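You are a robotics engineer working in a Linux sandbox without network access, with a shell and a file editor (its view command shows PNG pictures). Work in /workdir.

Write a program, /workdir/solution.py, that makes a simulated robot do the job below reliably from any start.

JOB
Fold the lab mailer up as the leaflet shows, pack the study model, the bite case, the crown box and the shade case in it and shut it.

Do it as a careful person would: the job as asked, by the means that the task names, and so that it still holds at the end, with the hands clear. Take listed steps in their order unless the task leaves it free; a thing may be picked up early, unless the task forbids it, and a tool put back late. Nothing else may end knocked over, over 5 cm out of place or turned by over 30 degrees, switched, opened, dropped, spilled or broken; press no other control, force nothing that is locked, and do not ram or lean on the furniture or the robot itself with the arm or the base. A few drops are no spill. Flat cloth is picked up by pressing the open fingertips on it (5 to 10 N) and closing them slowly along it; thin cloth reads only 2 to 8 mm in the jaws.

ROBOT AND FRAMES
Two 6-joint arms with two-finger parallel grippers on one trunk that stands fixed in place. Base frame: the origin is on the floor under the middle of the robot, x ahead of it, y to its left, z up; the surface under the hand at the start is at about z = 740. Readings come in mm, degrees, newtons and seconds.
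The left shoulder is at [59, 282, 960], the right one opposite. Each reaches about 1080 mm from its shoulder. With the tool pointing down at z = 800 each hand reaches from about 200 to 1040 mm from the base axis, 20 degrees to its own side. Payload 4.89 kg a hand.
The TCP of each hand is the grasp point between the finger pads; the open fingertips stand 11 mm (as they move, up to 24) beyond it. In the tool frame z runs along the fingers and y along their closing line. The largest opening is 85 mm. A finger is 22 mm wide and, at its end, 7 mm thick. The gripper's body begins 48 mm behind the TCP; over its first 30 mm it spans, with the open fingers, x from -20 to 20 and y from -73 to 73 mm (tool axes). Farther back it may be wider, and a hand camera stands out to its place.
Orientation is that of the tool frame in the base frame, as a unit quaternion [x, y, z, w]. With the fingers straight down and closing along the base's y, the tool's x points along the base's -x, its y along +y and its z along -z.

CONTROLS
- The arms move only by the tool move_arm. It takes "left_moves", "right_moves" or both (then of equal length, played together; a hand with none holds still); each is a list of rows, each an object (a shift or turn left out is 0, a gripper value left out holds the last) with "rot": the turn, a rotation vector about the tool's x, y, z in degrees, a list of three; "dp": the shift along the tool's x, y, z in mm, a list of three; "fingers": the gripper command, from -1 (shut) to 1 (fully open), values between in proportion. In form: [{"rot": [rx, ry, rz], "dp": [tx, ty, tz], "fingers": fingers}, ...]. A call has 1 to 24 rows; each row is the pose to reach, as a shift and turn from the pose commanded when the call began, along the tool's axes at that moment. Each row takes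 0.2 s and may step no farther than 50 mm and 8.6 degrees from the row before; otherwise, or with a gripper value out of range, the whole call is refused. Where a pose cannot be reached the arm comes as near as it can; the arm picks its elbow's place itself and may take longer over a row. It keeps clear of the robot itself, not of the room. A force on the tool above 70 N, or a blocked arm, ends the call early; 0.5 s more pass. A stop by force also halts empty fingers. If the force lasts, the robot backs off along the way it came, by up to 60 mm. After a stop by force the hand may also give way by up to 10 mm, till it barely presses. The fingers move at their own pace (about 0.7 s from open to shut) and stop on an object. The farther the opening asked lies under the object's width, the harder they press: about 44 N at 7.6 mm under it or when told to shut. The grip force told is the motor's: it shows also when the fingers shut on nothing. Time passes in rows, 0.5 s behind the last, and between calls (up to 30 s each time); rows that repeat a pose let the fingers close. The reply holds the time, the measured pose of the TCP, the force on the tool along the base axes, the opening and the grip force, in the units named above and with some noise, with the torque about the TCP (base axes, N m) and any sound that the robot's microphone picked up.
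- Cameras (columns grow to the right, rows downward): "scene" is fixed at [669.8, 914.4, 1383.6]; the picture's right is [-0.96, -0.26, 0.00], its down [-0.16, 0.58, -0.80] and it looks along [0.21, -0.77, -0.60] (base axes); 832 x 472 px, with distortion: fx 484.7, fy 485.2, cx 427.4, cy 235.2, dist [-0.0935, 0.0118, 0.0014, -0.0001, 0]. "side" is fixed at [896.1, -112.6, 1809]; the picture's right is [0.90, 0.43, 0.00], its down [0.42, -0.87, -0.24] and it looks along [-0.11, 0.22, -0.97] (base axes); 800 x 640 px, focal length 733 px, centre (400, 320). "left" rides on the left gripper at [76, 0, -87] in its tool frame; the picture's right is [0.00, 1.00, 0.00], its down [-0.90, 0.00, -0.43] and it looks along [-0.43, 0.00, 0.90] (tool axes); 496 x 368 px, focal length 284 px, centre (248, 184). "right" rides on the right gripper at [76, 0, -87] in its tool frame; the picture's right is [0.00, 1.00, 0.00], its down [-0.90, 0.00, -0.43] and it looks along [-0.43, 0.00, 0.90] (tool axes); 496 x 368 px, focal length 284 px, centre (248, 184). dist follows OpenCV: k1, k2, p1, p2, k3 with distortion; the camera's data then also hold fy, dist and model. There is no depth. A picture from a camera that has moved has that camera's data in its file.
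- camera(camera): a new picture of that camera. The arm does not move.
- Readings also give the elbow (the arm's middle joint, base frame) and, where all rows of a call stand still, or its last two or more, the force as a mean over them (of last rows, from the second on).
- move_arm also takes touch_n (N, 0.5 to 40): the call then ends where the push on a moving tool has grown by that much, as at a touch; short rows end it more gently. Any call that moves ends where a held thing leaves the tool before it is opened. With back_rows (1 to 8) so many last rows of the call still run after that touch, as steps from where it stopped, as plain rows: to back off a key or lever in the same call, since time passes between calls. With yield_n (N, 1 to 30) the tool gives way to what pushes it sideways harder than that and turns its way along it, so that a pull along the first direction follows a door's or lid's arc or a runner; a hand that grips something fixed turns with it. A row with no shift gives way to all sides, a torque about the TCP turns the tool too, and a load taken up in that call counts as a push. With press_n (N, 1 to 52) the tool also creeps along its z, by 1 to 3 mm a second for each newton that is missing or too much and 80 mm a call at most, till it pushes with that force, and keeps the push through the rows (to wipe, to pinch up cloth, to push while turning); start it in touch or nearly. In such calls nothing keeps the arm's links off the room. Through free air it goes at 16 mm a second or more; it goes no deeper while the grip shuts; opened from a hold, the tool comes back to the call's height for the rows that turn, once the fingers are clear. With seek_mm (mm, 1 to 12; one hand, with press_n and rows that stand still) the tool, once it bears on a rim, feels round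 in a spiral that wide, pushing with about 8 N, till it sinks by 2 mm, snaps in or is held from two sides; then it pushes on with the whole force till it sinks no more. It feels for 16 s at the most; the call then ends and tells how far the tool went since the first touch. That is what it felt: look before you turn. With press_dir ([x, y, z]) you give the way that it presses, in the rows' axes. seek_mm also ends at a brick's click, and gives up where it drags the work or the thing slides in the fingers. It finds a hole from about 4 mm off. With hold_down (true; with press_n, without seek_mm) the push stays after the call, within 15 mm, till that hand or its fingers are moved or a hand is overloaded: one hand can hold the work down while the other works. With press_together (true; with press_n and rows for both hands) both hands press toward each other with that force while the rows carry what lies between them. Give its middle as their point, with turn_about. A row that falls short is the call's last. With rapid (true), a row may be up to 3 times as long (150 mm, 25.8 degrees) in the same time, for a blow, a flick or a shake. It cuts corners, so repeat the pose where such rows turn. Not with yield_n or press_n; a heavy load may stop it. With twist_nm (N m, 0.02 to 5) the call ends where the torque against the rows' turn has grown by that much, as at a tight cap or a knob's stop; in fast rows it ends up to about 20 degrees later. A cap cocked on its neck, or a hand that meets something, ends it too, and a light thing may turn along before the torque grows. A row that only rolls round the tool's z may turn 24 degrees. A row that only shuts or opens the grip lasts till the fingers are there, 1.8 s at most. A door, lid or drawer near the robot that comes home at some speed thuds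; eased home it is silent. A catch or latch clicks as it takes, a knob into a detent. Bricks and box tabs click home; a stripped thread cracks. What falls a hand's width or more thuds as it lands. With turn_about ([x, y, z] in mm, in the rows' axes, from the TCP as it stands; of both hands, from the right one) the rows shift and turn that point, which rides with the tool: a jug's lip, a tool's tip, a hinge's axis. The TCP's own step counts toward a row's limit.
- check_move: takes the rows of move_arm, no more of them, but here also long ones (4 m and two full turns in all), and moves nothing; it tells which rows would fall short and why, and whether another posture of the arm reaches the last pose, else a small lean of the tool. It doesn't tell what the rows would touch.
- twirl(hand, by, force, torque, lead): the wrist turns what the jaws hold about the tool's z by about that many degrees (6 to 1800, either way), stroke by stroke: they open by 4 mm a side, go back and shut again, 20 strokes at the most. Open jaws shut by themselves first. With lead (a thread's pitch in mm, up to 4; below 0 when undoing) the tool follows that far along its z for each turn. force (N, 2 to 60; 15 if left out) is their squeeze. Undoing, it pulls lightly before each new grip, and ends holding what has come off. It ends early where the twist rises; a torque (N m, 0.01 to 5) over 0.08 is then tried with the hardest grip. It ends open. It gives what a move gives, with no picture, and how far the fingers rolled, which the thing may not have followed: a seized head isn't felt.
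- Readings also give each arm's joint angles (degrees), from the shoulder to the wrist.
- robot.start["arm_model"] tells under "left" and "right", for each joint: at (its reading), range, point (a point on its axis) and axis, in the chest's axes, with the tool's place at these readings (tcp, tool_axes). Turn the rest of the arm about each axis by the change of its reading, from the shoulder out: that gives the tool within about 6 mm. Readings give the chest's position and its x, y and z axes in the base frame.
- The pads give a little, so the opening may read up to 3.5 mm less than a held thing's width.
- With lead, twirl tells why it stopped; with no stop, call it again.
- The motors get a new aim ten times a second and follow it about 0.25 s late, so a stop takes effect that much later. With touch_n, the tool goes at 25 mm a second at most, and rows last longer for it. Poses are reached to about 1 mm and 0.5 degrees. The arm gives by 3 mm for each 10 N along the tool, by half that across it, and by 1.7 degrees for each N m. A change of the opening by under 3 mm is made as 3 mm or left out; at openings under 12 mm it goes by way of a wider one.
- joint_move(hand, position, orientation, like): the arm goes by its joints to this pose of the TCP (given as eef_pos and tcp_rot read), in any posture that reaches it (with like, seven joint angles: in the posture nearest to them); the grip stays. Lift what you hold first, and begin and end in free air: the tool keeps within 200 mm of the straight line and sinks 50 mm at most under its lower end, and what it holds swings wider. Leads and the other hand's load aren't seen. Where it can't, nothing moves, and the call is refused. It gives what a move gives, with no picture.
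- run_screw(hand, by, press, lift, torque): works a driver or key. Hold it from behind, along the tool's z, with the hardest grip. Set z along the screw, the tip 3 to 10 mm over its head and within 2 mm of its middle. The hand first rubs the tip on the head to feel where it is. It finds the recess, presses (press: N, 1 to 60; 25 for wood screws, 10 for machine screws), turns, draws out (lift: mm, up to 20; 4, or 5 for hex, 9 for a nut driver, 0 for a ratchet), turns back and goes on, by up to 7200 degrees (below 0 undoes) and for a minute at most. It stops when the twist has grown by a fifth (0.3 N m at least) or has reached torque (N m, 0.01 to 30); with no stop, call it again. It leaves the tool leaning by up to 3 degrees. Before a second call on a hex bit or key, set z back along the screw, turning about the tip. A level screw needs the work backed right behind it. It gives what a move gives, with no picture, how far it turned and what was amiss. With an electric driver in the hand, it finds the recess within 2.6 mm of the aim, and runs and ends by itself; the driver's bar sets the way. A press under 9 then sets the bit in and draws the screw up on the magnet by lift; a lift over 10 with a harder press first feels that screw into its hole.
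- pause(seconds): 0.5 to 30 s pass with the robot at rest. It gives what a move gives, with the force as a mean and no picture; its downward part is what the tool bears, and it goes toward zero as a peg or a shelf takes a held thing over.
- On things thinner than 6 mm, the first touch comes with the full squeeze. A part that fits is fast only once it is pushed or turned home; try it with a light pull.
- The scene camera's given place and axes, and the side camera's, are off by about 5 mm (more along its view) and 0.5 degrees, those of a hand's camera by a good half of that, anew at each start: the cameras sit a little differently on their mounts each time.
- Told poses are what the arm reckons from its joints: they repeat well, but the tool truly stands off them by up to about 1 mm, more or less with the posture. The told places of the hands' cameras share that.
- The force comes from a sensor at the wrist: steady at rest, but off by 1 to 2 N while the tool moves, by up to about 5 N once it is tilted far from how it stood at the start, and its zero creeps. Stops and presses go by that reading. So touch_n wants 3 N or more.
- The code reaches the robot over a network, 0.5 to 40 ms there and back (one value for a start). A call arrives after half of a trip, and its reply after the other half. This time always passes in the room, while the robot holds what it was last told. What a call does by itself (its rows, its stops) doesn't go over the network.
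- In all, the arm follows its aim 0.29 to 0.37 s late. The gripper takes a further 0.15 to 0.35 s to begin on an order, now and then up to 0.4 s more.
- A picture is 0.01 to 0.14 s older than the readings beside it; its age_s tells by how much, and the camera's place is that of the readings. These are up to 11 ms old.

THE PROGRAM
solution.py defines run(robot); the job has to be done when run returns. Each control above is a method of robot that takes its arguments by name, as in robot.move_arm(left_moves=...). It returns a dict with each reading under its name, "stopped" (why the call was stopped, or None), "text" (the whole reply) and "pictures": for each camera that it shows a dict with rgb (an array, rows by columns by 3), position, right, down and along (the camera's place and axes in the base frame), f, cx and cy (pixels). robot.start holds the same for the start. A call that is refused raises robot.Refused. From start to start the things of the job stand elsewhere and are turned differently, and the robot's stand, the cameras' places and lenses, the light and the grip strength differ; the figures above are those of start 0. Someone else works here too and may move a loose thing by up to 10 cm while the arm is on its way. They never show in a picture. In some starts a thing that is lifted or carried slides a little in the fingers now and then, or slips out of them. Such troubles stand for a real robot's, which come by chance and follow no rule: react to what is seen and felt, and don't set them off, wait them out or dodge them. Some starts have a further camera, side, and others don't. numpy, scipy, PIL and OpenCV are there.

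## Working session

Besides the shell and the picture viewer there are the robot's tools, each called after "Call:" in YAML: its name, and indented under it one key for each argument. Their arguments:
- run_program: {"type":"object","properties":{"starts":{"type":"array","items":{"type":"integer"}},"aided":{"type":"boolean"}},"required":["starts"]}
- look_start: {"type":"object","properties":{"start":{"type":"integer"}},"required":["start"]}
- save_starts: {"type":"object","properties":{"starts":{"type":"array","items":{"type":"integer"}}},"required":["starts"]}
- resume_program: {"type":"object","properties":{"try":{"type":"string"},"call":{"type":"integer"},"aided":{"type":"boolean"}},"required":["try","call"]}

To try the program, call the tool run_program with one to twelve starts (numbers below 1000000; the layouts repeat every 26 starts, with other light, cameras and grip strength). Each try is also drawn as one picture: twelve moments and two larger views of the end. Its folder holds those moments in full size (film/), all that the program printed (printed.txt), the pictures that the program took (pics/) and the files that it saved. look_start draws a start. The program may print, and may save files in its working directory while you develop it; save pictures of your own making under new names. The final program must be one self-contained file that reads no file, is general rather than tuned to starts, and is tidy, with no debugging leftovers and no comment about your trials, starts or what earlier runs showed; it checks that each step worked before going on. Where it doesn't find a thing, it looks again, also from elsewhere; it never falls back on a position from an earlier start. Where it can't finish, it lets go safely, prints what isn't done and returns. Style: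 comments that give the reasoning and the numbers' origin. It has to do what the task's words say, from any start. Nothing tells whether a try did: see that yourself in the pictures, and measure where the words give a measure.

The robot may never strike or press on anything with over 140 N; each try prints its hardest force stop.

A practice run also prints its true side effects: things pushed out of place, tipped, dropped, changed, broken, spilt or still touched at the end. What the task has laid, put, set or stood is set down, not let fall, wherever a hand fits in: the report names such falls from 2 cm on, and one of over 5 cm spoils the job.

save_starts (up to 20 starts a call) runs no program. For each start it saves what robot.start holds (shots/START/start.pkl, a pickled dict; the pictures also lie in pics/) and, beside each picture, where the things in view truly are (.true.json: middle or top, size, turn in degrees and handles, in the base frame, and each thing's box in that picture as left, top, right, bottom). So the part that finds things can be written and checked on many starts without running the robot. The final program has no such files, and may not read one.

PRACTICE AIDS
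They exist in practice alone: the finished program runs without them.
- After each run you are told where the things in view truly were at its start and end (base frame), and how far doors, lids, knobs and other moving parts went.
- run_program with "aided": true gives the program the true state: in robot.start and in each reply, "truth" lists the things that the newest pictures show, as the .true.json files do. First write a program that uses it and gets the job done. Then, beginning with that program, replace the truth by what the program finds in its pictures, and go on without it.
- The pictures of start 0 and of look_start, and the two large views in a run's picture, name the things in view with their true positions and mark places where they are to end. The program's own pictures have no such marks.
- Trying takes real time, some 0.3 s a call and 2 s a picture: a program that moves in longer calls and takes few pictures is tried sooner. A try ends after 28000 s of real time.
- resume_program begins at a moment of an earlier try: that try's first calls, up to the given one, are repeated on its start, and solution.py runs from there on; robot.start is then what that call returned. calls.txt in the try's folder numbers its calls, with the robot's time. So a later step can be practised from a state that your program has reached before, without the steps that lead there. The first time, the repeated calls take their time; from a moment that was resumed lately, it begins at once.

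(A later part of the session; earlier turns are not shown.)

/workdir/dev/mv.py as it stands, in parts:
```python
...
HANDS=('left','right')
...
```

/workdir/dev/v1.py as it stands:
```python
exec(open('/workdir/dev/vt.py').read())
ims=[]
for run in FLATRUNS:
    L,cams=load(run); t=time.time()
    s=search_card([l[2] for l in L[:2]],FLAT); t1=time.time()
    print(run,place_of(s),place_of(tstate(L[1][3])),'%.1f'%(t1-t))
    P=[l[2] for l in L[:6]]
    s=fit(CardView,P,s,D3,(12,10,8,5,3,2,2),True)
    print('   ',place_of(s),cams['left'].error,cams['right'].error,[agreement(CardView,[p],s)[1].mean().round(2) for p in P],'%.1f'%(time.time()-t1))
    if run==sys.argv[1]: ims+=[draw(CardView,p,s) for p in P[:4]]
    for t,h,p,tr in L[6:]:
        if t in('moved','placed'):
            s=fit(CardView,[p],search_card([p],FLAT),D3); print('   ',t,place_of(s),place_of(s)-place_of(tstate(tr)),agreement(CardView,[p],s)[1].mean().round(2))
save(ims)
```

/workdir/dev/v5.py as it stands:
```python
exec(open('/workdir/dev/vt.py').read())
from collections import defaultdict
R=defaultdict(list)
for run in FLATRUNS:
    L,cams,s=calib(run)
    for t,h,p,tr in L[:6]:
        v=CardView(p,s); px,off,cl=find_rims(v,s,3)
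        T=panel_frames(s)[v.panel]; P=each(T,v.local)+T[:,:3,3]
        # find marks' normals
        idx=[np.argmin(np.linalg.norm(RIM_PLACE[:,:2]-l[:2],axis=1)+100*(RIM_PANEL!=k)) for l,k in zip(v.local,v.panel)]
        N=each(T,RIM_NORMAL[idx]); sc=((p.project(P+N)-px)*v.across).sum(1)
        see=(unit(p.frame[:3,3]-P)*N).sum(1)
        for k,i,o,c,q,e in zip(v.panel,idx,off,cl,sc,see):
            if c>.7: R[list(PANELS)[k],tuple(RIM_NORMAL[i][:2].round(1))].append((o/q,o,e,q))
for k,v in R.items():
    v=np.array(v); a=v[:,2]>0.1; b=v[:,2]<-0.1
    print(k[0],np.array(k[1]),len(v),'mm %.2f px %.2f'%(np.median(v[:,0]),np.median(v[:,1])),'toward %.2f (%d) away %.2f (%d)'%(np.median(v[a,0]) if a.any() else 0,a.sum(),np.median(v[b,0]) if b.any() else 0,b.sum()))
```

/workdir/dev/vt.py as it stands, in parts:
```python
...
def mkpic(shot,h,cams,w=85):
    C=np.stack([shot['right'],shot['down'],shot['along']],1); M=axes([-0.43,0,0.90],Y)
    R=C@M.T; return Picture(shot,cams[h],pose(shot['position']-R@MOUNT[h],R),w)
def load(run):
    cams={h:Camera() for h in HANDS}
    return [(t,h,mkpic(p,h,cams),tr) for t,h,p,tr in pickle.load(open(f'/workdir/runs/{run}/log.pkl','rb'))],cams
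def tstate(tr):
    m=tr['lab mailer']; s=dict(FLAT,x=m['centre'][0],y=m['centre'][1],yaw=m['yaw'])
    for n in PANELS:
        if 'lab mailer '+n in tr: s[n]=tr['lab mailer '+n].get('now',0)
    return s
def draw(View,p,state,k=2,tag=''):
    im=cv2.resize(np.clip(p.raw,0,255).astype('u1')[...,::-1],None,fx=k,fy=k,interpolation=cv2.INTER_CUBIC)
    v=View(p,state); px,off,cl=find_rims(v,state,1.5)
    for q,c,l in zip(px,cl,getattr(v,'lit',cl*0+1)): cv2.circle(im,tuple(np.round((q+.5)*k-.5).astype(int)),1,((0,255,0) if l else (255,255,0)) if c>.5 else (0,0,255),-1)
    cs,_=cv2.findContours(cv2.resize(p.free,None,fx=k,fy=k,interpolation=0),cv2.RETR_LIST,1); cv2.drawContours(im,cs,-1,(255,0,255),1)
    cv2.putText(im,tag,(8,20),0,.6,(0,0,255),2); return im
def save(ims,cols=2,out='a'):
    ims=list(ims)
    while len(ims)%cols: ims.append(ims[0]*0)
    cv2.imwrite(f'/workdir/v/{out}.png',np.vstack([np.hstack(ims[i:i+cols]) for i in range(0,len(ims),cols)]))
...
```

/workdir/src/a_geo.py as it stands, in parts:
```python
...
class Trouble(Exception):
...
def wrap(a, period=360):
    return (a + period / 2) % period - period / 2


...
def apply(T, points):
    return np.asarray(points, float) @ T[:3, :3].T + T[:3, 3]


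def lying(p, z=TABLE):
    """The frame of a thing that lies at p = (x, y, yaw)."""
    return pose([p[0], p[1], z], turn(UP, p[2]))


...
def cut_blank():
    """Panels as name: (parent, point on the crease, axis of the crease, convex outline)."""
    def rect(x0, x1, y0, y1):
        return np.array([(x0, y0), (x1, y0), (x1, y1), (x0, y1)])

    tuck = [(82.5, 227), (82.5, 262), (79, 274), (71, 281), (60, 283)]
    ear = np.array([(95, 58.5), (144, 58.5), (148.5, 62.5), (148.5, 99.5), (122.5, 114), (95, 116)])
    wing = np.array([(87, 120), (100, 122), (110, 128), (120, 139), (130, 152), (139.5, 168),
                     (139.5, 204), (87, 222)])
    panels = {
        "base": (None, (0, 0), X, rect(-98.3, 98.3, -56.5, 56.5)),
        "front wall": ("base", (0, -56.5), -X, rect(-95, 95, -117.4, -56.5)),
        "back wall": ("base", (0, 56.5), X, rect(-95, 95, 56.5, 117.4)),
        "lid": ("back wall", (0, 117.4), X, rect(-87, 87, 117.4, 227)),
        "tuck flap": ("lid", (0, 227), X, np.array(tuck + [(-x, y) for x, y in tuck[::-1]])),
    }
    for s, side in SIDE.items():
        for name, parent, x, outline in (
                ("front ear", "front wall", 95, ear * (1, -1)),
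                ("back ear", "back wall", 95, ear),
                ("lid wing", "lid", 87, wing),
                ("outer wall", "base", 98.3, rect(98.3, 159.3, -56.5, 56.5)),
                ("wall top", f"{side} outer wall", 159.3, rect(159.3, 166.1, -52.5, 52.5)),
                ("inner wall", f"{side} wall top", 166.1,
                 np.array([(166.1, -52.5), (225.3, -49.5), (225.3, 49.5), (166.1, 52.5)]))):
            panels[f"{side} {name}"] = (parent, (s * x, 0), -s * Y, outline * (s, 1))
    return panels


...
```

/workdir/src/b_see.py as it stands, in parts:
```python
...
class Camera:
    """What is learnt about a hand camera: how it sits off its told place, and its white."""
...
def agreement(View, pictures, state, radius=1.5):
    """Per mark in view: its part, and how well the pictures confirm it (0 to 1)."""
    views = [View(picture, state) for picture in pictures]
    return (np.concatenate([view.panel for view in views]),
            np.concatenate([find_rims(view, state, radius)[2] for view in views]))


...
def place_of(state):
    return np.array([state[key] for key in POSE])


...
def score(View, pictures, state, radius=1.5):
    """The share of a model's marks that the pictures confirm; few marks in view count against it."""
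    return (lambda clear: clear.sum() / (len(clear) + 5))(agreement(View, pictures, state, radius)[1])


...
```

```bash
cd /workdir && python - <<'E'
s=open('src/a_geo.py').read()
s=s.replace("[(82.5, 227), (82.5, 262), (79, 274), (71, 281), (60, 283)]","[(82.8, 227), (82.8, 262), (79, 273.5), (71, 280.5), (60, 282.7)]")
s=s.replace("[(95, 58.5), (144, 58.5), (148.5, 62.5), (148.5, 99.5), (122.5, 114), (95, 116)]","[(95, 60), (143.5, 60), (147.7, 64.5), (147.7, 100), (122.5, 114), (95, 116)]")
s=s.replace("[(87, 120), (100, 122), (110, 128), (120, 139), (130, 152), (139.5, 168),\n                     (139.5, 204), (87, 222)]","[(87, 120.5), (99.5, 123), (109.5, 129), (120, 139), (130, 152), (139.5, 168),\n                     (139.5, 203.4), (87, 221.4)]")
s=s.replace("rect(-95, 95, -117.4, -56.5)","rect(-95, 95, -117.7, -56.5)")
s=s.replace("rect(98.3, 159.3, -56.5, 56.5)","rect(98.3, 159.3, -58.2, 58.2)").replace("rect(159.3, 166.1, -52.5, 52.5)","rect(159.3, 166.1, -54, 54)")
s=s.replace("[(166.1, -52.5), (225.3, -49.5), (225.3, 49.5), (166.1, 52.5)]","[(166.1, -54), (226, -51), (226, 51), (166.1, 54)]")
open('src/a_geo.py','w').write(s)
E
python dev/v5.py | awk '{print}' | cut -c1-70 | grep -E "^left|front wall|tuck" ; python dev/v4.py 040_start3; python dev/v1.py x
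```

```text
front wall [ 0. -1.] 1096 mm 0.04 px 0.03 toward -0.38 (58) away 0.05 
tuck flap [1. 0.] 170 mm 0.04 px 0.02 toward -0.18 (30) away 0.10 (102
tuck flap [0.9 0.3] 44 mm 0.07 px 0.04 toward 0.06 (6) away 0.08 (34)
tuck flap [0.7 0.8] 42 mm -0.34 px -0.20 toward -1.27 (2) away -0.33 (
tuck flap [0.2 1. ] 40 mm -0.08 px -0.04 toward 0.00 (0) away -0.08 (4
tuck flap [0. 1.] 517 mm -0.04 px -0.03 toward 0.00 (0) away -0.04 (51
tuck flap [-0.2  1. ] 38 mm -0.03 px -0.03 toward 0.00 (0) away -0.03 
tuck flap [-0.7  0.8] 40 mm -0.32 px -0.26 toward 0.00 (0) away -0.32 
tuck flap [-0.9  0.3] 44 mm 0.07 px 0.05 toward 0.00 (0) away 0.02 (24
tuck flap [-1.  0.] 155 mm 0.07 px 0.06 toward 0.00 (53) away 0.06 (71
left front ear [-0.7  0.7] 29 mm -0.21 px -0.13 toward 0.11 (12) away 
left front ear [-1.  0.] 194 mm -0.03 px -0.02 toward -0.47 (56) away 
left front ear [-0.5 -0.9] 164 mm -0.17 px -0.11 toward -0.70 (24) awa
left front ear [-0.1 -1. ] 179 mm -0.15 px -0.12 toward -0.42 (12) awa
left back ear [-0.7 -0.7] 32 mm -0.23 px -0.16 toward -0.21 (10) away 
left back ear [-1. -0.] 218 mm -0.03 px -0.02 toward -0.04 (34) away -
left back ear [-0.5  0.9] 187 mm 0.01 px 0.01 toward 0.16 (6) away -0.
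left back ear [-0.1  1. ] 202 mm 0.09 px 0.05 toward 0.20 (24) away 0.
left lid wing [-0.2 -1. ] 57 mm 0.02 px 0.01 toward -0.02 (41) away 0.
left lid wing [-0.5 -0.9] 69 mm -0.01 px -0.00 toward -0.02 (43) away 
left lid wing [-0.7 -0.7] 96 mm 0.11 px 0.07 toward 0.08 (54) away 0.1
left lid wing [-0.8 -0.6] 85 mm 0.14 px 0.10 toward 0.11 (45) away 0.1
left lid wing [-0.9 -0.5] 105 mm 0.25 px 0.18 toward 0.16 (40) away 0.
left lid wing [-1. -0.] 173 mm -0.08 px -0.06 toward -0.41 (7) away -0
left lid wing [-0.3  0.9] 250 mm -0.22 px -0.14 toward 0.00 (0) away -
left outer wall [-0. -1.] 73 mm -0.02 px -0.02 toward -0.03 (13) away 
left outer wall [-0.  1.] 85 mm 0.13 px 0.10 toward -0.07 (18) away 0.
left wall top [-0. -1.] 24 mm -0.19 px -0.15 toward 0.11 (3) away -0.2
left wall top [-0.  1.] 28 mm 0.04 px 0.03 toward 0.02 (5) away -0.06 
left inner wall [-0.1 -1. ] 271 mm 0.01 px 0.01 toward 0.15 (66) away 
left inner wall [-1. -0.] 444 mm -0.05 px -0.04 toward -0.52 (49) away
left inner wall [-0.1  1. ] 308 mm 0.13 px 0.09 toward 0.16 (59) away 
040_start3 back [-0.09  0.11 -0.38] BW=83/83(0/0) lid=1/0(0/0) 0.93 0.3s
040_start3 back [ 0.03  0.21 -0.37] BW=83/83(0/0) lid=1/0(0/0) 0.84 0.6s
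040_start3 walls [-0.6   0.19 -0.47] FW=84/84(26/34) BW=81/81(0/0) lid=1/0(0/0) 0.95 0.6s
040_start3 walls [-0.46  0.3  -0.47] FW=84/84(56/68) BW=81/81(0/0) lid=1/0(0/0) 0.92 1.1s
040_start3 ears [-1.1  -0.46  0.47] FW=77/77(27/34) BW=75/75(0/0) LFE=93/92(11/12) LBE=93/92(18/19) RFE=90/90(12/12) RBE=93/93(19/19) lid=1/0(0/0) 0.95 1.4s
040_start3 ears [-0.92 -0.35  0.47] FW=77/77(58/68) BW=75/75(0/0) LFE=91/92(23/24) LBE=92/92(37/38) RFE=90/90(17/18) RBE=93/93(25/25) lid=2/0(0/0) 0.95 3.0s
040_start12 back [-0.51  0.51  0.38] BW=83/83(0/0) lid=1/0(0/0) 0.93 0.4s
040_start12 back [-0.43  0.52  0.37] BW=83/83(0/0) lid=1/0(0/0) 0.84 0.7s
040_start12 walls [-0.05  0.51  0.33] FW=83/84(26/34) BW=81/82(0/0) lid=1/0(0/0) 0.95 0.6s
040_start12 walls [0.06 0.62 0.34] FW=83/84(56/68) BW=81/82(0/0) lid=1/0(0/0) 0.93 1.1s
040_start12 ears [ 0.32 -0.07  0.29] FW=77/78(25/34) BW=73/73(0/0) LFE=92/92(11/12) LBE=93/92(18/19) RFE=91/90(12/12) RBE=92/92(19/19) lid=1/0(0/0) 0.94 1.4s
040_start12 ears [ 0.23 -0.16  0.29] FW=77/78(55/68) BW=73/73(0/0) LFE=91/92(23/24) LBE=93/92(37/38) RFE=91/90(17/18) RBE=92/92(25/25) lid=1/0(0/0) 0.95 2.8s
040_start20 back [0.54 0.21 0.46] BW=83/83(0/0) lid=1/0(0/0) 0.93 0.4s
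040_start20 back [0.59 0.21 0.46] BW=83/83(0/0) lid=1/0(0/0) 0.85 0.7s
040_start20 walls [ 0.2  -0.43  0.36] FW=83/84(21/34) BW=82/82(0/0) lid=1/0(0/0) 0.92 0.6s
040_start20 walls [ 0.19 -0.45  0.38] FW=83/84(50/68) BW=82/82(0/0) lid=1/0(0/0) 0.90 1.1s
040_start20 ears [-0.1   0.26  0.34] FW=78/78(25/34) BW=76/76(0/0) LFE=92/91(11/12) LBE=94/93(17/19) RFE=91/91(12/12) RBE=92/92(19/19) lid=1/0(0/0) 0.93 1.5s
040_start20 ears [-0.02  0.19  0.34] FW=78/78(53/68) BW=76/76(0/0) LFE=91/91(23/24) LBE=93/93(36/38) RFE=92/91(18/18) RBE=92/92(25/25) lid=1/0(0/0) 0.94 2.8s
036_start6 [867. 158.  38.] [867. 160.  38.] 0.4
    [866.5  159.39  38.04] [-1.43 -0.81 -1.21 -0.04  0.32  0.16] [ 0.97 -0.99 -2.71  0.21  0.1  -0.07] [np.float32(0.98), np.float32(0.92), np.float32(0.96), np.float32(1.0), np.float32(1.0), np.float32(0.99)] 0.5
    moved [745.35 116.47 -22.95] [-0.65 -0.53  0.05] 1.0
    moved [667.19 258.01 -89.02] [-0.81  0.01 -0.02] 0.9
    placed [636.48 259.52 -90.03] [-0.52  0.52 -0.03] 0.91
036_start17 [759.  89. -76.] [754.  88. -76.] 0.4
    [754.3   88.11 -75.7 ] [-2.19 -2.45 -2.78  0.21  0.02  0.44] [ 0.61  2.02  0.73  0.22 -0.12  0.56] [np.float32(0.93), np.float32(1.0), np.float32(1.0), np.float32(1.0), np.float32(1.0), np.float32(1.0)] 0.5
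    moved [662.11 255.64 -90.11] [ 0.11 -0.36 -0.11] 0.94
    placed [633.89 257.51 -89.93] [-0.11 -0.49  0.07] 0.97
036_start21 [864. 191.  54.] [861. 190.  54.] 0.4
    [861.51 190.11  53.58] [ 1.29 -1.07 -1.09  0.07 -0.27  0.44] [3.22 2.15 3.37 0.49 0.18 0.02] [np.float32(0.94), np.float32(0.84), np.float32(1.0), np.float32(1.0), np.float32(0.97), np.float32(0.99)] 0.5
    moved [746.28 118.7  -23.81] [0.28 0.7  0.19] 1.0
    moved [671.43 258.92 -88.92] [0.43 0.92 0.08] 0.97
    placed [638.22 260.62 -90.02] [ 0.22  0.62 -0.02] 0.97
036_start24 [ 789.  158. -134.] [ 784.  154. -134.] 0.4
    [ 784.1   153.9  -133.51] [-1.13 -3.72 -0.84  0.24 -0.3  -0.38] [-1.56  1.19  2.03  0.1   0.06 -0.42] [np.float32(0.94), np.float32(1.0), np.float32(0.91), np.float32(1.0), np.float32(0.99), np.float32(1.0)] 0.5
    moved [676.4  259.29 -92.14] [-0.6  -0.71 -0.14] 0.92
    placed [640.97 258.22 -89.89] [-0.03 -0.78  0.11] 0.92
040_start3 [ 768.  209. -100.] [ 766.  206. -100.] 0.3
    [765.47 206.21 -99.86] [-0.85 -0.95  7.    0.2   0.04 -0.03] [ 1.14 -3.03  0.79 -0.13 -0.22  0.  ] [np.float32(0.99), np.float32(0.87), np.float32(0.93), np.float32(1.0), np.float32(0.95), np.float32(1.0)] 0.5
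    moved [636.24 259.39 -92.72] [-0.76 -0.61  0.28] 0.95
    placed [600.07 258.78 -89.89] [-0.93 -0.22  0.11] 0.98
040_start12 [810. 245.  32.] [811. 243.  32.] 0.4
    [811.59 243.14  32.08] [-0.68  1.41 -2.98 -0.06 -0.03  0.08] [1.9  1.34 0.83 0.02 0.   0.01] [np.float32(1.0), np.float32(1.0), np.float32(0.96), np.float32(1.0), np.float32(1.0), np.float32(0.99)] 0.5
    moved [712.55 164.8  -20.98] [-0.45  0.8   0.02] 1.0
    moved [633.4  258.11 -88.98] [-0.6   0.11  0.02] 0.93
    placed [601.11 259.34 -89.96] [0.11 0.34 0.04] 0.96
040_start20 [732. 200. -86.] [733. 200. -85.] 0.4
    [732.73 200.3  -84.89] [-0.15 -0.43  0.34  0.04  0.13  0.15] [-0.6   4.1  -5.45 -0.12 -0.08  0.2 ] [np.float32(0.94), np.float32(0.91), np.float32(1.0), np.float32(1.0), np.float32(0.99), np.float32(1.0)] 0.5
    moved [636.1  259.58 -87.58] [ 0.1  -0.42  0.42] 0.94
    placed [601.19 261.17 -90.2 ] [ 0.19  0.17 -0.2 ] 0.95Traceback (most recent call last):
  File "/workdir/dev/v1.py", line 14, in <module>
    save(ims)
    ~~~~^^^^^
  File "<string>", line 25, in save
    return _nx.concatenate(arrs, 0, dtype=dtype, casting=casting)
           ~~~~~~~~~~~~~~~^^^^^^^^^^^^^^^^^^^^^^^^^^^^^^^^^^^^^^^
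ValueError: need at least one array to concatenate
```

```bash
cd /workdir && ls shots | tr '\n' ' ' && ls shots/3 shots/3/pics && python - <<'E'
import json,glob
exec(open('/workdir/dev/vt.py').read())
for d in sorted(glob.glob('shots/*'),key=lambda s:int(s.split('/')[1]))[:26]:
    tr={}
    for f in glob.glob(d+'/pics/*.true.json'):
        t=json.load(open(f)); t=t.get('things',t) if isinstance(t,dict) else t
        for x in t: tr[x['name']]=x
    if not all(n in tr for n in THINGS): print(d,'missing'); continue
    T=tr['yellow job tray']; out=[]
    F={n:lying([*tr[n]['centre'][:2],tr[n]['yaw']]) for n in THINGS}
    TT=np.linalg.inv(lying([*T['centre'][:2],T['yaw']]))
    for n,th in THINGS.items():
        g=[]
        for s in(1,-1):
            P=apply(F[n],[(s*th.size[0]/2,th.grip_y+y,0) for y in(-11,0,11)]); c=99
            for m,o in THINGS.items():
                if m!=n:
                    q=abs(apply(np.linalg.inv(F[m]),P)[:,:2])-np.array(o.size[:2])/2; c=min(c,np.linalg.norm(np.maximum(q,0),axis=1).min())
            g.append(c)
        out.append('%s %s %4.0f g%3.0f'%(n[:5],(TT@F[n])[:2,3].round(),wrap(tr[n]['yaw']-T['yaw']),min(g)))
    print(d[6:],T['centre'][:2],T['yaw'],'|',' | '.join(out))
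E
grep -h "down" runs/040_start*/printed.txt runs/036_start*/printed.txt | cut -c1-130 | head -30
```

```text
0 1 10 11 12 13 14 15 16 17 18 19 2 20 21 22 23 24 25 3 4 5 6 7 8 9 shots/3:
pics
start.pkl

shots/3/pics:
000_left.json
000_left.png
000_left.true.json
000_right.json
000_right.png
000_right.true.json
000_scene.json
000_scene.png
000_scene.true.json
000_side.json
000_side.png
000_side.true.json
0 [843.0, -121.0] -17.0 | study [-42. -33.]    0 g 29 | bite  [ 44. -34.]    0 g 29 | shade [43. 43.]    0 g 42 | crown [-44.  46.]    0 g 42
1 [832.0, -240.0] -90.0 | study [-42. -33.]    0 g 29 | bite  [ 44. -34.]    0 g 29 | shade [44. 42.]    0 g 42 | crown [-44.  46.]    0 g 42
2 [733.0, -136.0] 120.0 | study [-42. -33.]    0 g 29 | bite  [ 44. -34.]    0 g 29 | shade [44. 42.]    0 g 42 | crown [-44.  45.]    0 g 42
[15] down left p [762.8 505.9 763.7] err [-0.2  0.2  1.2] 0.1 F [-1.2 -0.4  3.6] w 0.0 27.4
[15] down right p [712.2  89.8 763.3] err [-0.3  0.2  0.8] 0.2 F [-0.7 -0.7  2.7] w 0.0 27.2
[24] down left p [708.  431.1 763.7] err [-0.1  0.1  1.2] 0.1 F [0.3 0.4 2.3] w 0.0 26.2
[24] down right p [839.4  33.1 763.3] err [-0.5 -0.   0.8] 0.2 F [-0.3 -0.7  2.1] w 0.0 27.4
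[32] down left p [708.2 424.9 763.6] err [-0.   0.4  1.1] 0.2 F [-0.8 -0.3  3.4] w 0.0 27.6
[32] down right p [714.2  95.2 763.4] err [-0.5  0.6  0.9] 0.3 F [ 0.2 -0.4  1.8] w 0.0 26.9
[15] down left p [795.6 371.  764. ] err [-0.2 -0.1  1.5] 0.3 F [-0.4 -0.1  2.9] w 0.0 26.7
[15] down right p [670.5  29.5 763.8] err [0.3 0.6 1.3] 0.2 F [ 0.8 -0.7  2.3] w 0.0 27.2
[24] down left p [708.1 428.1 763.9] err [0.4 0.5 1.4] 0.3 F [-0.6  0.   4.2] w 0.0 28.6
[24] down right p [719.3  98.5 763.7] err [0.1 0.7 1.2] 0.1 F [-0.1 -0.1  2.8] w 0.0 28.3
[15] down left p [718.2 382.3 764. ] err [-0.1  0.3  1.5] 0.2 F [-0.5  0.6  3.4] w 0.0 18.0
[15] down right p [813.9  29.9 763.7] err [ 0.2 -0.1  1.2] 0.3 F [ 0.5 -0.3  2.5] w 0.0 25.0
[24] down left p [723.1 421.2 763.8] err [0.1 0.5 1.3] 0.2 F [-0.8 -0.1  3.5] w 0.0 24.9
[24] down right p [706.   91.2 763.6] err [0.2 0.  1.1] 0.2 F [0.8 1.9 2.2] w 0.0 25.3
[15] down left p [789.4 266.7 764.5] err [ 0.1 -0.1  1.5] 0.3 F [-1.3  0.9  5.2] w 0.0 26.8
[15] down right p [718.6 -91.3 764. ] err [-0.1 -0.5  1. ] 0.2 F [-0.2  0.3  3.4] w 0.0 26.1
[24] down left p [739.7 421.3 764.3] err [0.2 0.3 1.3] 0.0 F [-0.5  0.4  3.9] w 0.0 26.5
[24] down right p [739.8  90.9 764.1] err [ 0.3 -0.1  1.1] 0.2 F [-0.9  0.5  4.3] w 0.0 26.0
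[15] down left p [719.2 416.6 764.6] err [-0.1  0.3  1.6] 0.1 F [-0.2 -0.3  3.7] w 0.0 28.7
[15] down right p [825.3  11.2 763.7] err [-0.8  0.1  0.7] 0.1 F [-0.6 -0.1  2.3] w 0.0 28.4
[25] down left p [754.1 385.3 764.4] err [-0.7  0.4  1.4] 0.1 F [-1.  -0.9  5.2] w 0.0 32.2
[25] down right p [865.6 -18.8 763.7] err [-0.5  0.4  0.7] 0.1 F [-0.6 -0.3  2. ] w 0.0 28.3
[33] down left p [744.4 425.4 764.4] err [-0.8  0.9  1.4] 0.3 F [ 0.  -0.3  4.1] w 0.0 32.1
[33] down right p [750.6  94.8 763.6] err [-1.1  0.2  0.6] 0.3 F [-1.  -0.4  2.8] w 0.0 28.4
[15] down left p [843.1 326.4 763.3] err [ 0.2 -0.1  0.3] 0.2 F [0.9 0.4 0.9] w 0.0 32.3
[15] down right p [725.2 -18.1 764.1] err [0.1 0.4 1.1] 0.2 F [-0.3  0.2  2.5] w 0.0 33.3
[24] down left p [760.1 422.  763.6] err [-0.1 -0.2  0.6] 0.2 F [0.7 1.1 1.2] w 0.0 35.0
[24] down right p [748.9  93.  764.1] err [0.2 0.6 1.1] 0.4 F [-0.5 -0.8  2.9] w 0.0 33.0
[15] down left p [791.5 416.6 763.6] err [-0.2  0.4  0.6] 0.3 F [-0.4  0.   2.7] w 0.0 34.7
[15] down right p [785.4  -2.4 764.4] err [0.3 0.4 1.4] 0.1 F [1.4 1.2 2.9] w 0.0 34.3Traceback (most recent call last):
  File "<stdin>", line 9, in <module>
KeyError: 'yellow job tray'
```

```bash
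cd /workdir && cut -c1-220 runs/039_start23/printed.txt | head -90; cat runs/039_start23/calls.txt | tail -5
```

```text
[7] at study model right p [ 789.1 -319.2  771.4] err [-2.1 -0.8  0. ] 0.7 F [-0.9  1.2  0.2] w 70.0 0.2
[8] gripped right p [ 789.1 -319.2  771.4] err [-2.1 -0.8  0. ] 0.7 F [-1.   1.2  0.4] w 58.0 17.2
[10] lifted right p [ 789.6 -319.3  811.8] err [-1.6 -0.9  0.4] 0.7 F [-1.1  1.  -1.1] w 58.0 17.4
[13] near right p [-31.   27.7  44.5] err [ 0.6  0.7 -0.7] 0.4 F [-1.3 -0.8 -0.9] w 58.0 17.3
[14] down stopped in row 8 (right hand): the force on the tool changed by as much as was asked; the commanded pose now lies on the row's line, as far along as the tool got right p [-31.3  27.8  33.2] err [0. 0. 0.] 0.0 F
   short of the floor by -0.0
[15] open right p [-31.   27.8  34.3] err [0.3 0.  0.1] 0.0 F [-1.3 -1.2  0.2] w 63.6 0.0
   study model is at [-35.4  24.4   3. ] yaw -2 tilt 0 aim -37 21 box [668. 177. -91.]
[24] at bite case right p [ 866.  -361.3  776.5] err [-0.3 -0.1  0.1] 0.2 F [-1.   1.6  0.3] w 68.4 0.1
[25] gripped right p [ 866.  -361.4  776.6] err [-0.3 -0.2  0.2] 0.2 F [-0.8  1.   0.7] w 56.0 17.8
[27] lifted right p [ 866.1 -361.6  816.3] err [-0.2 -0.4 -0.1] 0.2 F [-0.6  1.5 -0.7] w 56.0 17.3
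[31] near right p [34.7 19.9 48.5] err [ 0.2 -0.5 -0.3] 0.4 F [-0.4 -0.3 -0.2] w 56.0 17.1
[32] down stopped in row 8 (right hand): the force on the tool changed by as much as was asked; the commanded pose now lies on the row's line, as far along as the tool got right p [34.4 20.2 37.1] err [0. 0. 0.] 0.0 F [-
   short of the floor by 0.3
[33] open right p [34.5 20.3 38.1] err [ 0.1  0.1 -0. ] 0.6 F [-0.4 -0.5  0. ] w 61.2 0.0
   bite case is at [36.6 24.6  3. ] yaw 0 tilt 0 aim 39 25 box [668. 177. -91.]
[42] at shade case right p [ 896.4 -288.   773.9] err [0.9 0.3 2. ] 0.4 F [-0.2  0.3  0.2] w 68.0 0.0
[43] gripped right p [ 896.5 -288.   774.1] err [1.  0.3 2.2] 0.4 F [-0.4  0.4  0.3] w 56.0 17.4
[45] lifted right p [ 896.3 -287.9  813.8] err [0.8 0.4 1.9] 0.4 F [-0.1  0.3 -0.2] w 56.0 17.3
[48] near right p [-29.  -28.1  43.4] err [ 0.1 -0.7 -0.1] 0.3 F [-0.3 -0.6  0.2] w 56.0 17.5
[49] down stopped in row 8 (right hand): the force on the tool changed by as much as was asked; the commanded pose now lies on the row's line, as far along as the tool got right p [-29.1 -28.3  33.8] err [0. 0. 0.] 0.0 F
   short of the floor by 2.3
[50] open right p [-29.1 -28.1  34.7] err [-0.   0.2 -0.1] 0.0 F [-0.5 -0.6  0.1] w 61.2 0.1
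   shade case is at [-31.5 -26.6   3. ] yaw 0 tilt 0 aim -32 -26 box [668. 177. -91.]
[59] at crown box right p [ 814.9 -249.6  777.4] err [ 0.5 -0.2  1.4] 0.2 F [-0.2  0.   0.2] w 48.0 0.1
[60] gripped right p [ 814.9 -249.4  776.6] err [ 0.5 -0.   0.6] 0.2 F [-0.2 -0.1  0.3] w 36.0 17.9
[62] lifted right p [ 815.  -249.7  816.6] err [ 0.6 -0.3  0.6] 0.2 F [ 0.  -0.5 -0.8] w 36.0 17.6
[65] near right p [ 37.1 -22.5  46.5] err [0.8 0.3 0.2] 0.1 F [0.3 0.1 0.3] w 36.0 17.7
[66] down stopped in row 8 (right hand): the force on the tool changed by as much as was asked; the commanded pose now lies on the row's line, as far along as the tool got right p [ 37.2 -22.5  34.9] err [0. 0. 0.] 0.0 F
   short of the floor by 0.6
[67] open right p [ 37.3 -22.5  36. ] err [0.1 0.  0.1] 0.0 F [-0.1 -0.   0.4] w 41.2 0.0
   crown box is at [ 38.4 -20.3   3. ] yaw 90 tilt 0 aim 39 -21 box [668. 177. -91.]
[79] top held t=374 [667.0, 176.0, 742.0] -91.0 0 BW=90 FW=89 LFE=90 LIW=87 LOW=90 LWT=92 RFE=90 RIW=87 ROW=90 RWT=92 | F [-0.7  0.6  0.3] [-3.3 -1.8  1.4] 2.8 54.0
[80] behind t=377 [667.0, 177.0, 742.0] -91.0 0 BW=90 FW=89 LFE=90 LIW=87 LOW=90 LWT=92 RFE=90 RIW=87 ROW=90 RWT=92 | F [1.4 0.1 1.9] [-4.6 -2.2  2.8] 2.8 54.0
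[81] 60 t=380 [666.0, 178.0, 741.0] -92.0 0 BW=90 FW=89 LFE=90 LIW=87 LOW=90 LWT=92 RFE=90 RIW=87 RLW=55 ROW=90 RWT=92 | F [-1.9 -1.2  0. ] [-2.3 -0.   3.2] 3.2 54.8
[82] 124 t=382 [666.0, 177.0, 742.0] -92.0 0 BW=90 FW=89 LFE=90 LIW=87 LOW=90 LWT=92 RFE=90 RIW=87 RLW=128 ROW=90 RWT=92 | F [-2.1  0.1  0.1] [-3.1 -2.3  2.9] 3.2 54.0
[83] pinched t=390 [669.0, 176.0, 742.0] -91.0 0 BW=90 FW=89 LFE=90 LIW=87 LOW=90 LWT=92 RFE=90 RIW=87 RLW=172 ROW=90 RWT=92 | F [ 0.7  3.9 -0.2] [-4.9 -5.9  3.4] 3.2 7.2
[86] tuck t=396 [672.0, 175.0, 741.0] -90.0 0 BW=91 FW=89 LFE=90 LIW=87 LOW=90 LWT=92 RFE=90 RIW=87 RLW=172 ROW=90 RWT=92 TF=102 | F [-0.1  1.5  5.3] [-5.  -2.7  3.1] 50.8 7.2
[87] tuck free t=400 [670.0, 177.0, 741.0] -92.0 0 BW=90 FW=89 LFE=90 LIW=87 LOW=90 LWT=92 RFE=90 RIW=87 RLW=172 ROW=90 RWT=92 TF=52 | F [-1.3  1.7  0.1] [-5.  -1.3  3.1] 54.0 6.8
[88] behind t=402 [670.0, 176.0, 741.0] -92.0 0 BW=90 FW=89 LFE=90 LIW=87 LOW=90 LWT=92 RFE=90 RIW=87 RLW=172 ROW=90 RWT=92 TF=52 | F [-4.   2.7  1.8] [-5.6 -1.4  2.7] 54.0 6.8
[89] 60 t=405 [667.0, 174.0, 741.0] -89.0 0 BW=90 FW=89 LFE=90 LIW=87 LLW=54 LOW=90 LWT=92 RFE=90 RIW=87 RLW=172 ROW=90 RWT=92 TF=52 | F [-5.7  3.8  1.4] [-3.3 -3.3  2.9] 54.4 7.2
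[90] 124 t=408 [668.0, 175.0, 742.0] -90.0 0 BW=90 FW=89 LFE=90 LIW=87 LLW=122 LOW=90 LWT=92 RFE=90 RIW=87 RLW=172 ROW=90 RWT=92 TF=52 | F [-5.3  2.5  2. ] [-3.2 -2.2  2.7] 54.0 6.8
[91] pinched t=410 [668.0, 176.0, 741.0] -91.0 0 BW=90 FW=89 LFE=90 LIW=87 LLW=172 LOW=90 LWT=92 RFE=90 RIW=87 RLW=172 ROW=90 RWT=92 TF=52 | F [-3.7  4.   1.7] [-4.6 -2.5  2.9] 6.4 6.8
[94] wings t=417 [671.0, 175.0, 741.0] -90.0 0 BW=90 FW=89 LFE=90 LIW=87 LLW=99 LOW=90 LWT=92 RFE=90 RIW=88 RLW=104 ROW=90 RWT=92 TF=52 | F [-3.2  2.6  1.8] [-5.2 -2.   2.5] 62.4 62.0
[102] held t=433 [671.0, 175.0, 741.0] -90.0 0 BW=90 FW=90 LFE=90 LIW=87 LLW=99 LOW=90 LWT=92 RFE=90 RIW=88 RLW=104 ROW=90 RWT=92 TF=52 | F [ 0.2 -0.3 -0.2] [-5.2 -1.4 24.4] 0.0 48.0
[103] 62 t=437 [671.0, 175.0, 741.0] -90.0 0 BW=91 FW=90 LFE=90 LIW=87 LLW=99 LOW=90 LWT=92 lid=60 RFE=90 RIW=86 RLW=109 ROW=90 RWT=93 TF=52 | F [0.2 0.8 2.7] [-5.4 -1.2 24.9] 0.0 48.0
[104] free t=439 [671.0, 175.0, 741.0] -90.0 0 BW=91 FW=90 LFE=90 LIW=87 LLW=99 LOW=90 LWT=92 lid=30 RFE=90 RIW=86 RLW=103 ROW=90 RWT=94 TF=52 | F [-0.1  0.   0.4] [-5.8 -0.9 23.9] 63.6 48.4
[105] both t=441 [671.0, 175.0, 741.0] -90.0 0 BW=91 FW=90 LFE=90 LIW=87 LLW=99 LOW=90 LWT=92 lid=36 RFE=90 RIW=86 RLW=103 ROW=90 RWT=94 TF=60 | F [ 0.3 -0.8  2.4] [-5.6 -1.4 25.2] 51.6 48.4
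[106] folded t=444 [671.0, 175.0, 741.0] -90.0 0 BW=90 FW=90 LFE=90 LIW=87 LLW=99 LOW=90 LWT=92 lid=53 RFE=90 RIW=86 RLW=103 ROW=90 RWT=94 TF=111 | F [-0.4 -3.   0.8] [-5.7 -0.8 24.6] 42.4 48.4
[107] entered t=447 [671.0, 175.0, 741.0] -90.0 0 BW=90 FW=90 LFE=90 LIW=87 LLW=99 LOW=90 LWT=92 lid=65 RFE=90 RIW=86 RLW=103 ROW=90 RWT=94 TF=108 | F [-0.5 -3.8  3.6] [-5.7 -0.7 24.8] 41.2 48.0
[108] let go t=449 [671.0, 175.0, 741.0] -90.0 0 BW=91 FW=89 LFE=90 LIW=87 LLW=99 LOW=90 LWT=92 lid=68 RFE=90 RIW=86 RLW=103 ROW=90 RWT=94 TF=103 | F [-0.5  0.3 -1.2] [-5.5 -1.1 24.7] 60.8 48.4
[109] 86 t=451 [671.0, 175.0, 741.0] -90.0 0 BW=91 FW=89 LFE=90 LIW=87 LLW=99 LOW=90 LWT=92 lid=85 RFE=90 RIW=86 RLW=103 ROW=90 RWT=94 TF=94 | F [0.1 1.1 0.7] [-5.7 -1.4 24.7] 61.2 48.4
[110] pressed t=452 [671.0, 175.0, 741.0] -90.0 0 BW=91 FW=89 LFE=90 LIW=87 LLW=99 LOW=90 LWT=92 lid=91 RFE=90 RIW=86 RLW=103 ROW=90 RWT=94 TF=88 | F [-0.5 -0.1  5.7] [-5.6 -0.9 24.6] 61.6 48.4
[111] dwelt t=463 [671.0, 175.0, 741.0] -90.0 0 BW=91 FW=89 LFE=90 LIW=87 LLW=99 LOW=90 LWT=92 lid=91 RFE=90 RIW=86 RLW=103 ROW=90 RWT=94 TF=88 | F [ 0.1 -0.2  5.9] [-5.5 -1.1 24.4] 61.6 48.4
[112] released t=465 [671.0, 175.0, 741.0] -90.0 0 BW=91 FW=89 LFE=90 LIW=87 LLW=99 LOW=90 LWT=92 lid=91 RFE=90 RIW=86 RLW=103 ROW=90 RWT=94 TF=88 | F [ 0.5 -0.1 -0.5] [-5.5 -1.4 24.4] 60.8 48.4
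[115] end t=474 [671.0, 175.0, 741.0] -90.0 0 BW=91 FW=89 LFE=90 LIW=87 LLW=99 LOW=90 LWT=92 lid=91 RFE=90 RIW=86 RLW=103 ROW=90 RWT=94 TF=88 | F [ 0.4 -0.3 -0.2] [-4.7 -1.7  2.4] 60.8 48.0
216 477.4 s move_arm
217 480.9 s move_arm
218 481.0 s camera
219 483.8 s move_arm
220 483.9 s camera
```

```bash
cd /workdir && cat > dev/v6.py <<'E'
exec(open('/workdir/dev/vt.py').read())
ims=[]
for run in ('038_start23','039_start23'):
    L,cams=load(run); print(run,[(t,h) for t,h,p,tr in L])
L,cams=load('039_start23')
for t,h,p,tr in L:
    if t in sys.argv[1:]:
        s=tstate(tr); s=fit(CardView,[p],s,dict(x=5,y=5,yaw=2),(6,4,3,2)); print(t,place_of(s)-place_of(tstate(tr)),score(CardView,[p],s),len(agreement(CardView,[p],s)[1]))
        ims.append(draw(CardView,p,s,2,t))
save(ims[:6])
E
python dev/v6.py box flaps shut packed
```

```text
038_start23 [('box', 'left'), ('tray', 'right'), ('model', 'right'), ('model', 'right'), ('model', 'right'), ('box', 'left'), ('box', 'left')]
039_start23 [('tray', 'right'), ('above study model', 'right'), ('lifted study model', 'right'), ('over study model', 'right'), ('packed study model', 'right'), ('above bite case', 'right'), ('lifted bite case', 'right'), ('over bite case', 'right'), ('packed bite case', 'right'), ('above shade case', 'right'), ('lifted shade case', 'right'), ('over shade case', 'right'), ('packed shade case', 'right'), ('above crown box', 'right'), ('lifted crown box', 'right'), ('over crown box', 'right'), ('packed crown box', 'right'), ('box', 'left'), ('flaps', 'left'), ('flaps', 'left'), ('shut', 'left'), ('shut', 'left')]
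box [-0.76  0.22  0.65] 0.4019266 178
flaps [4.79 1.12 0.2 ] 0.52279514 170
flaps [-0.66 -1.02 -0.6 ] 0.57363296 220
shut [ 1.38  2.9  -0.48] 0.5184696 265
shut [ 1.51 -0.86 -0.01] 0.80633044 276
```

View /workdir/v/a.png

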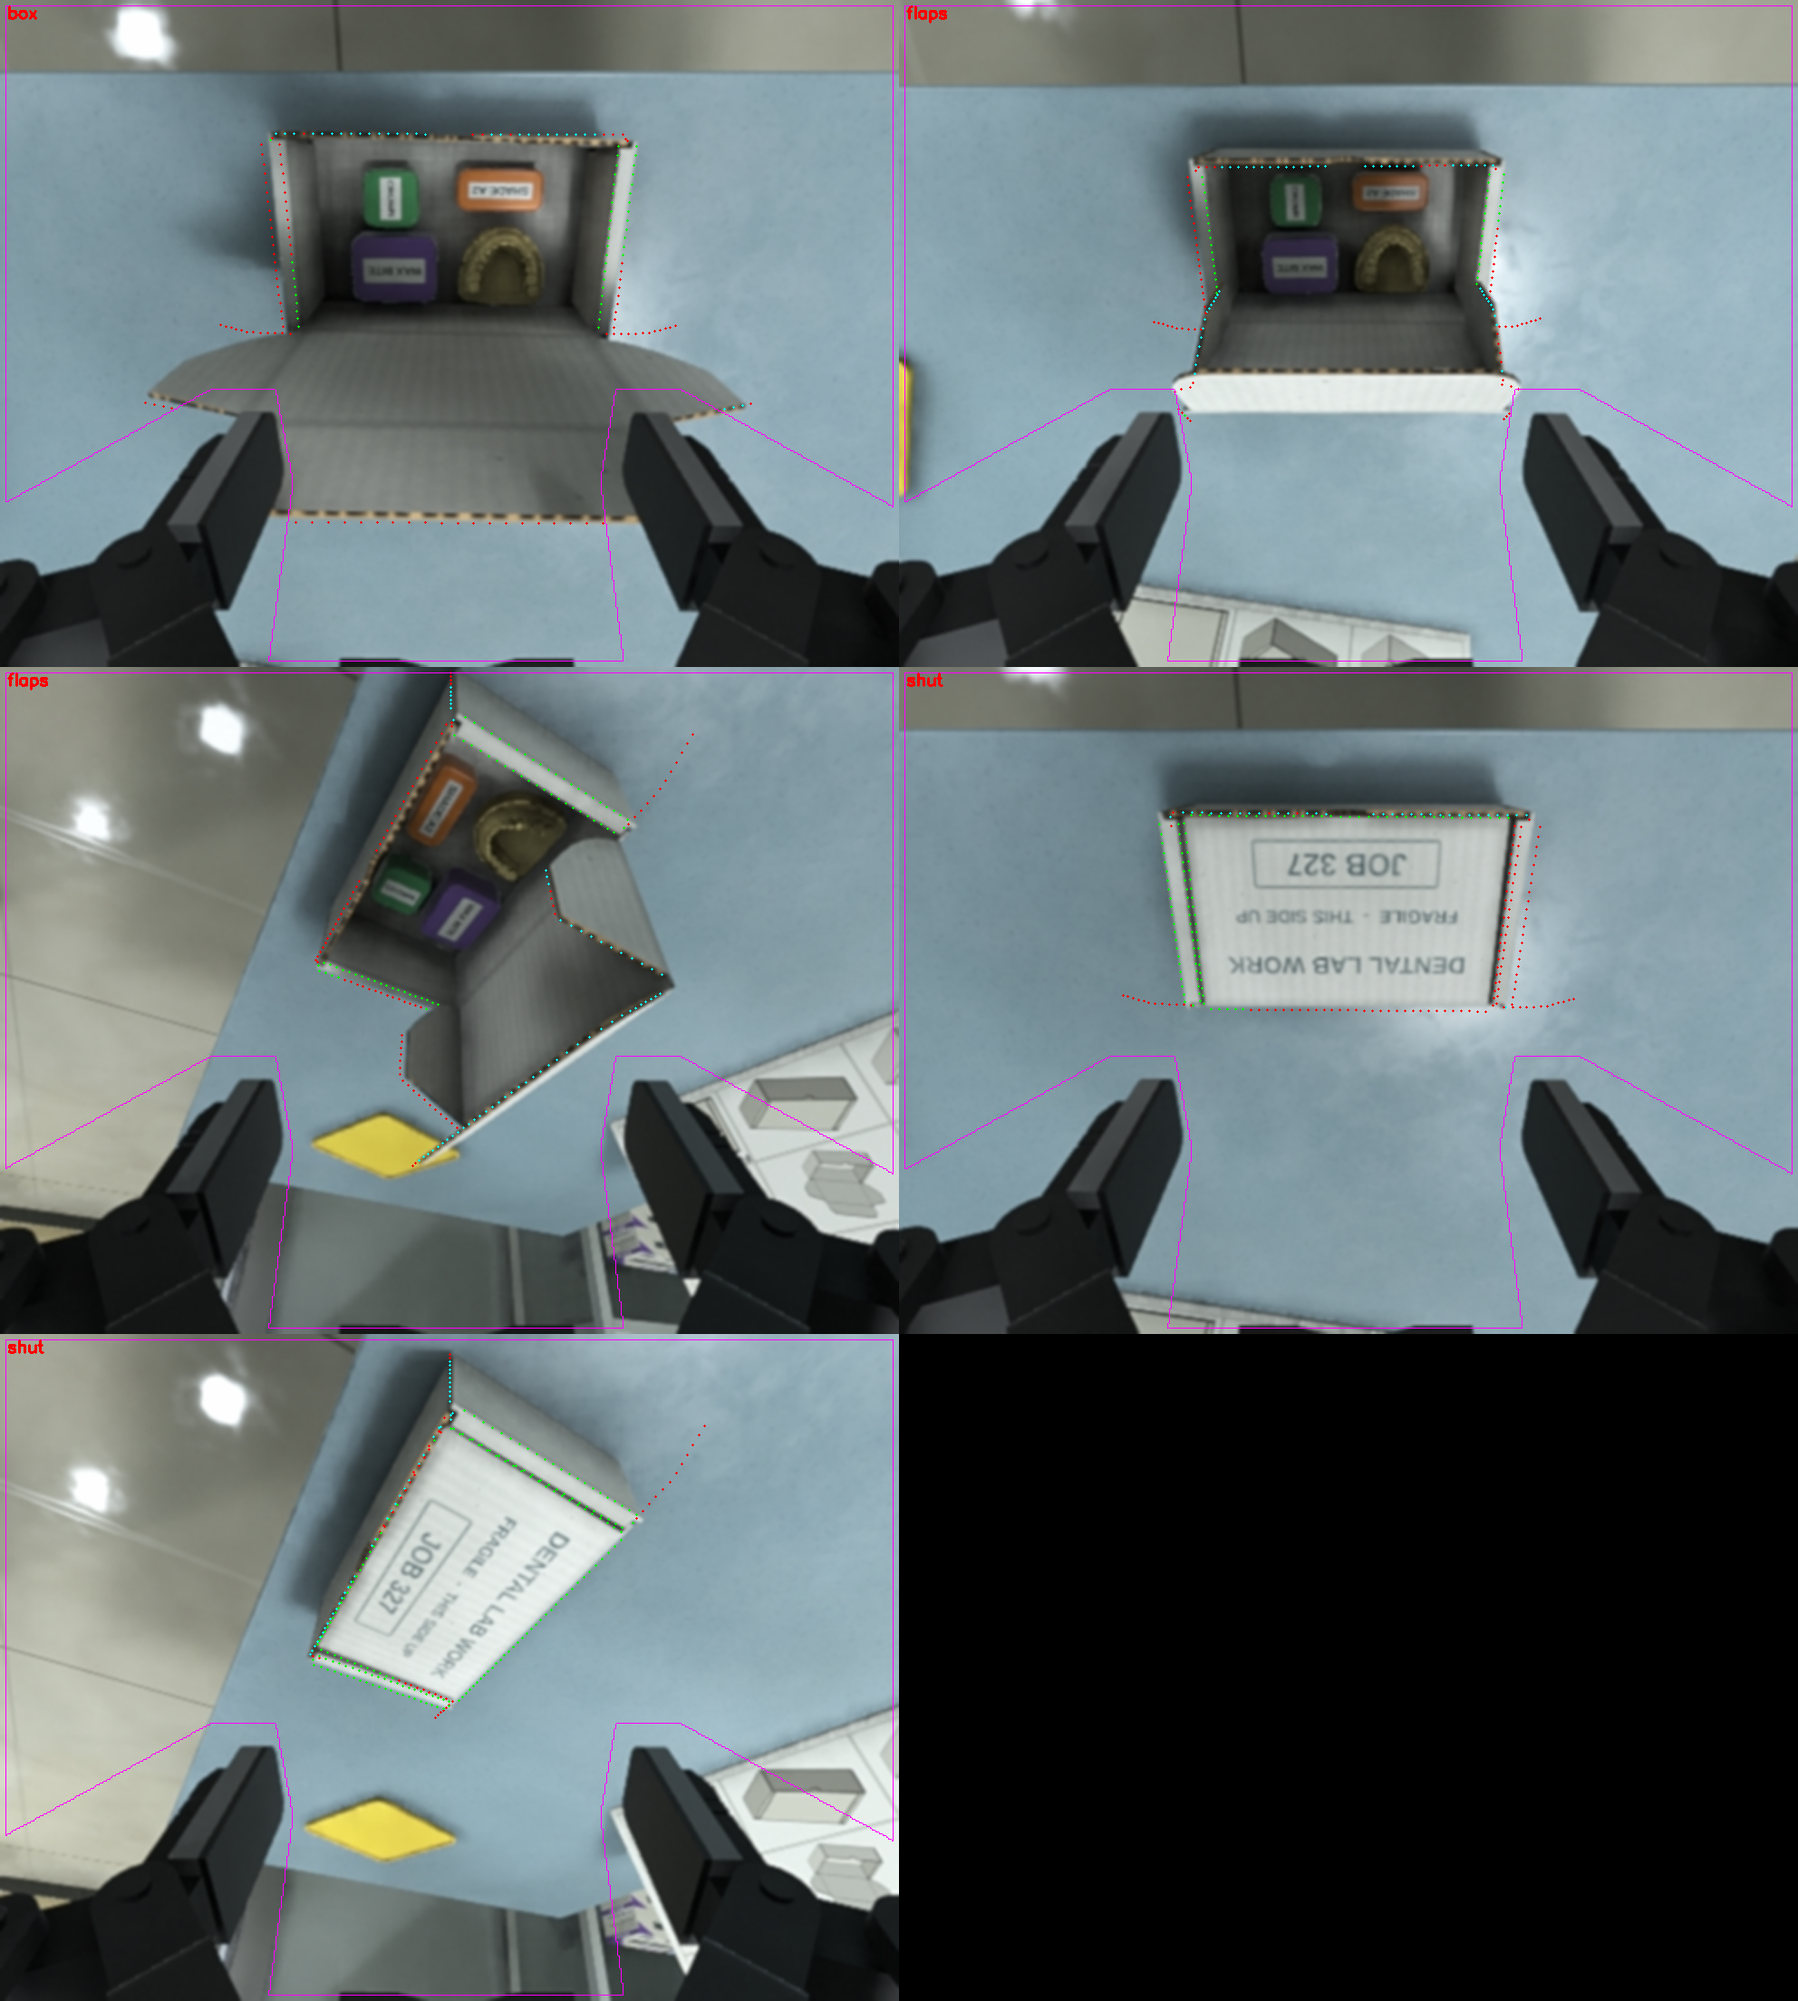

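```bash
cd /workdir && cat > dev/v7.py <<'E'
exec(open('/workdir/dev/vt.py').read())
ims=[]
L=pickle.load(open('/workdir/runs/039_start23/log.pkl','rb')); cams={h:Camera() for h in HANDS}
sh=[l for l in L if l[0]=='shut'][0]; cams['right'].white=np.float32([215,219,214])
for t,h,shot,tr in L:
    k,_,n=t.partition(' ')
    if n in sys.argv[1:]:
        th=THINGS[n]; p=mkpic(shot,h,cams,th.size[0] if k in('lifted','over') else 85); m=tr[n]
        s=dict(name=n,x=m['centre'][0],y=m['centre'][1],z=m['foot_top_z'][0],yaw=m['yaw'],swell=0)
        if k=='packed': s['box']=tstate(tr)
        e=fit(ThingView,[p],s,dict(x=5,y=5,yaw=6,swell=.4,z=3),(12,8,5,3,2)); print(t,place_of(e)-place_of(s),e['z']-s['z'],score(ThingView,[p],e,2),len(agreement(ThingView,[p],e)[1]))
        ims.append(draw(ThingView,p,e,1,t))
save(ims,4)
E
python dev/v7.py "study model" "bite case" "shade case" "crown box"; grep -h placed runs/036*/printed.txt runs/040*/printed.txt
```

```text
above study model [-6.73 -1.55  2.53] 2.3627368675707885 0.29879996 60
lifted study model [-4.22 -7.99 -0.96] 0.08548287369671925 0.31319827 41
over study model [-15.06  -2.78 -13.17] 8.426645246564249 0.5902952 40
packed study model [-1.7   0.36 -3.42] 0.608297913334809 0.5538462 60
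above bite case [-1.55 -2.26 -1.96] -0.4693244204976281 0.86153847 60
lifted bite case [ 0.19 -2.02 -1.43] -3.0499878238528026 0.67470026 40
over bite case [-2.9  -0.94  5.41] 1.4795402319240338 0.70900184 40
packed bite case [-4.99 -1.   -0.54] 3.002593298726538 0.90649 60
above shade case [-0.52 -1.69 -1.13] -1.5470739682527892 0.89252573 60
lifted shade case [-2.51 -2.46 -1.31] -0.32184968676267545 0.7558439 38
over shade case [-6.74 -0.4  -1.26] 3.8515824430581915 0.43828684 40
packed shade case [-1.06 -1.26 -0.15] 1.3468585764704812 0.8347238 37
above crown box [-1.94  1.27 -1.18] -1.9789204539289358 0.7891043 60
lifted crown box [-0.73  0.25 -1.65] -3.1756872051065557 0.8611111 31
over crown box [-6.66  1.04 -0.96] 6.812315201654769 0.6959299 30
packed crown box [-2.66 -0.98 -2.4 ] 1.8589287238550014 0.89361703 42
placed [634. 258. -90.] 634
placed [638.  260.  -89.4] 640
placed [641. 259. -90.] 642
placed [637.  259.  -89.2] 638
placed [601.  259.  -89.2] 602
placed [601. 261. -90.] 601
placed [601. 259. -90.] 601
```

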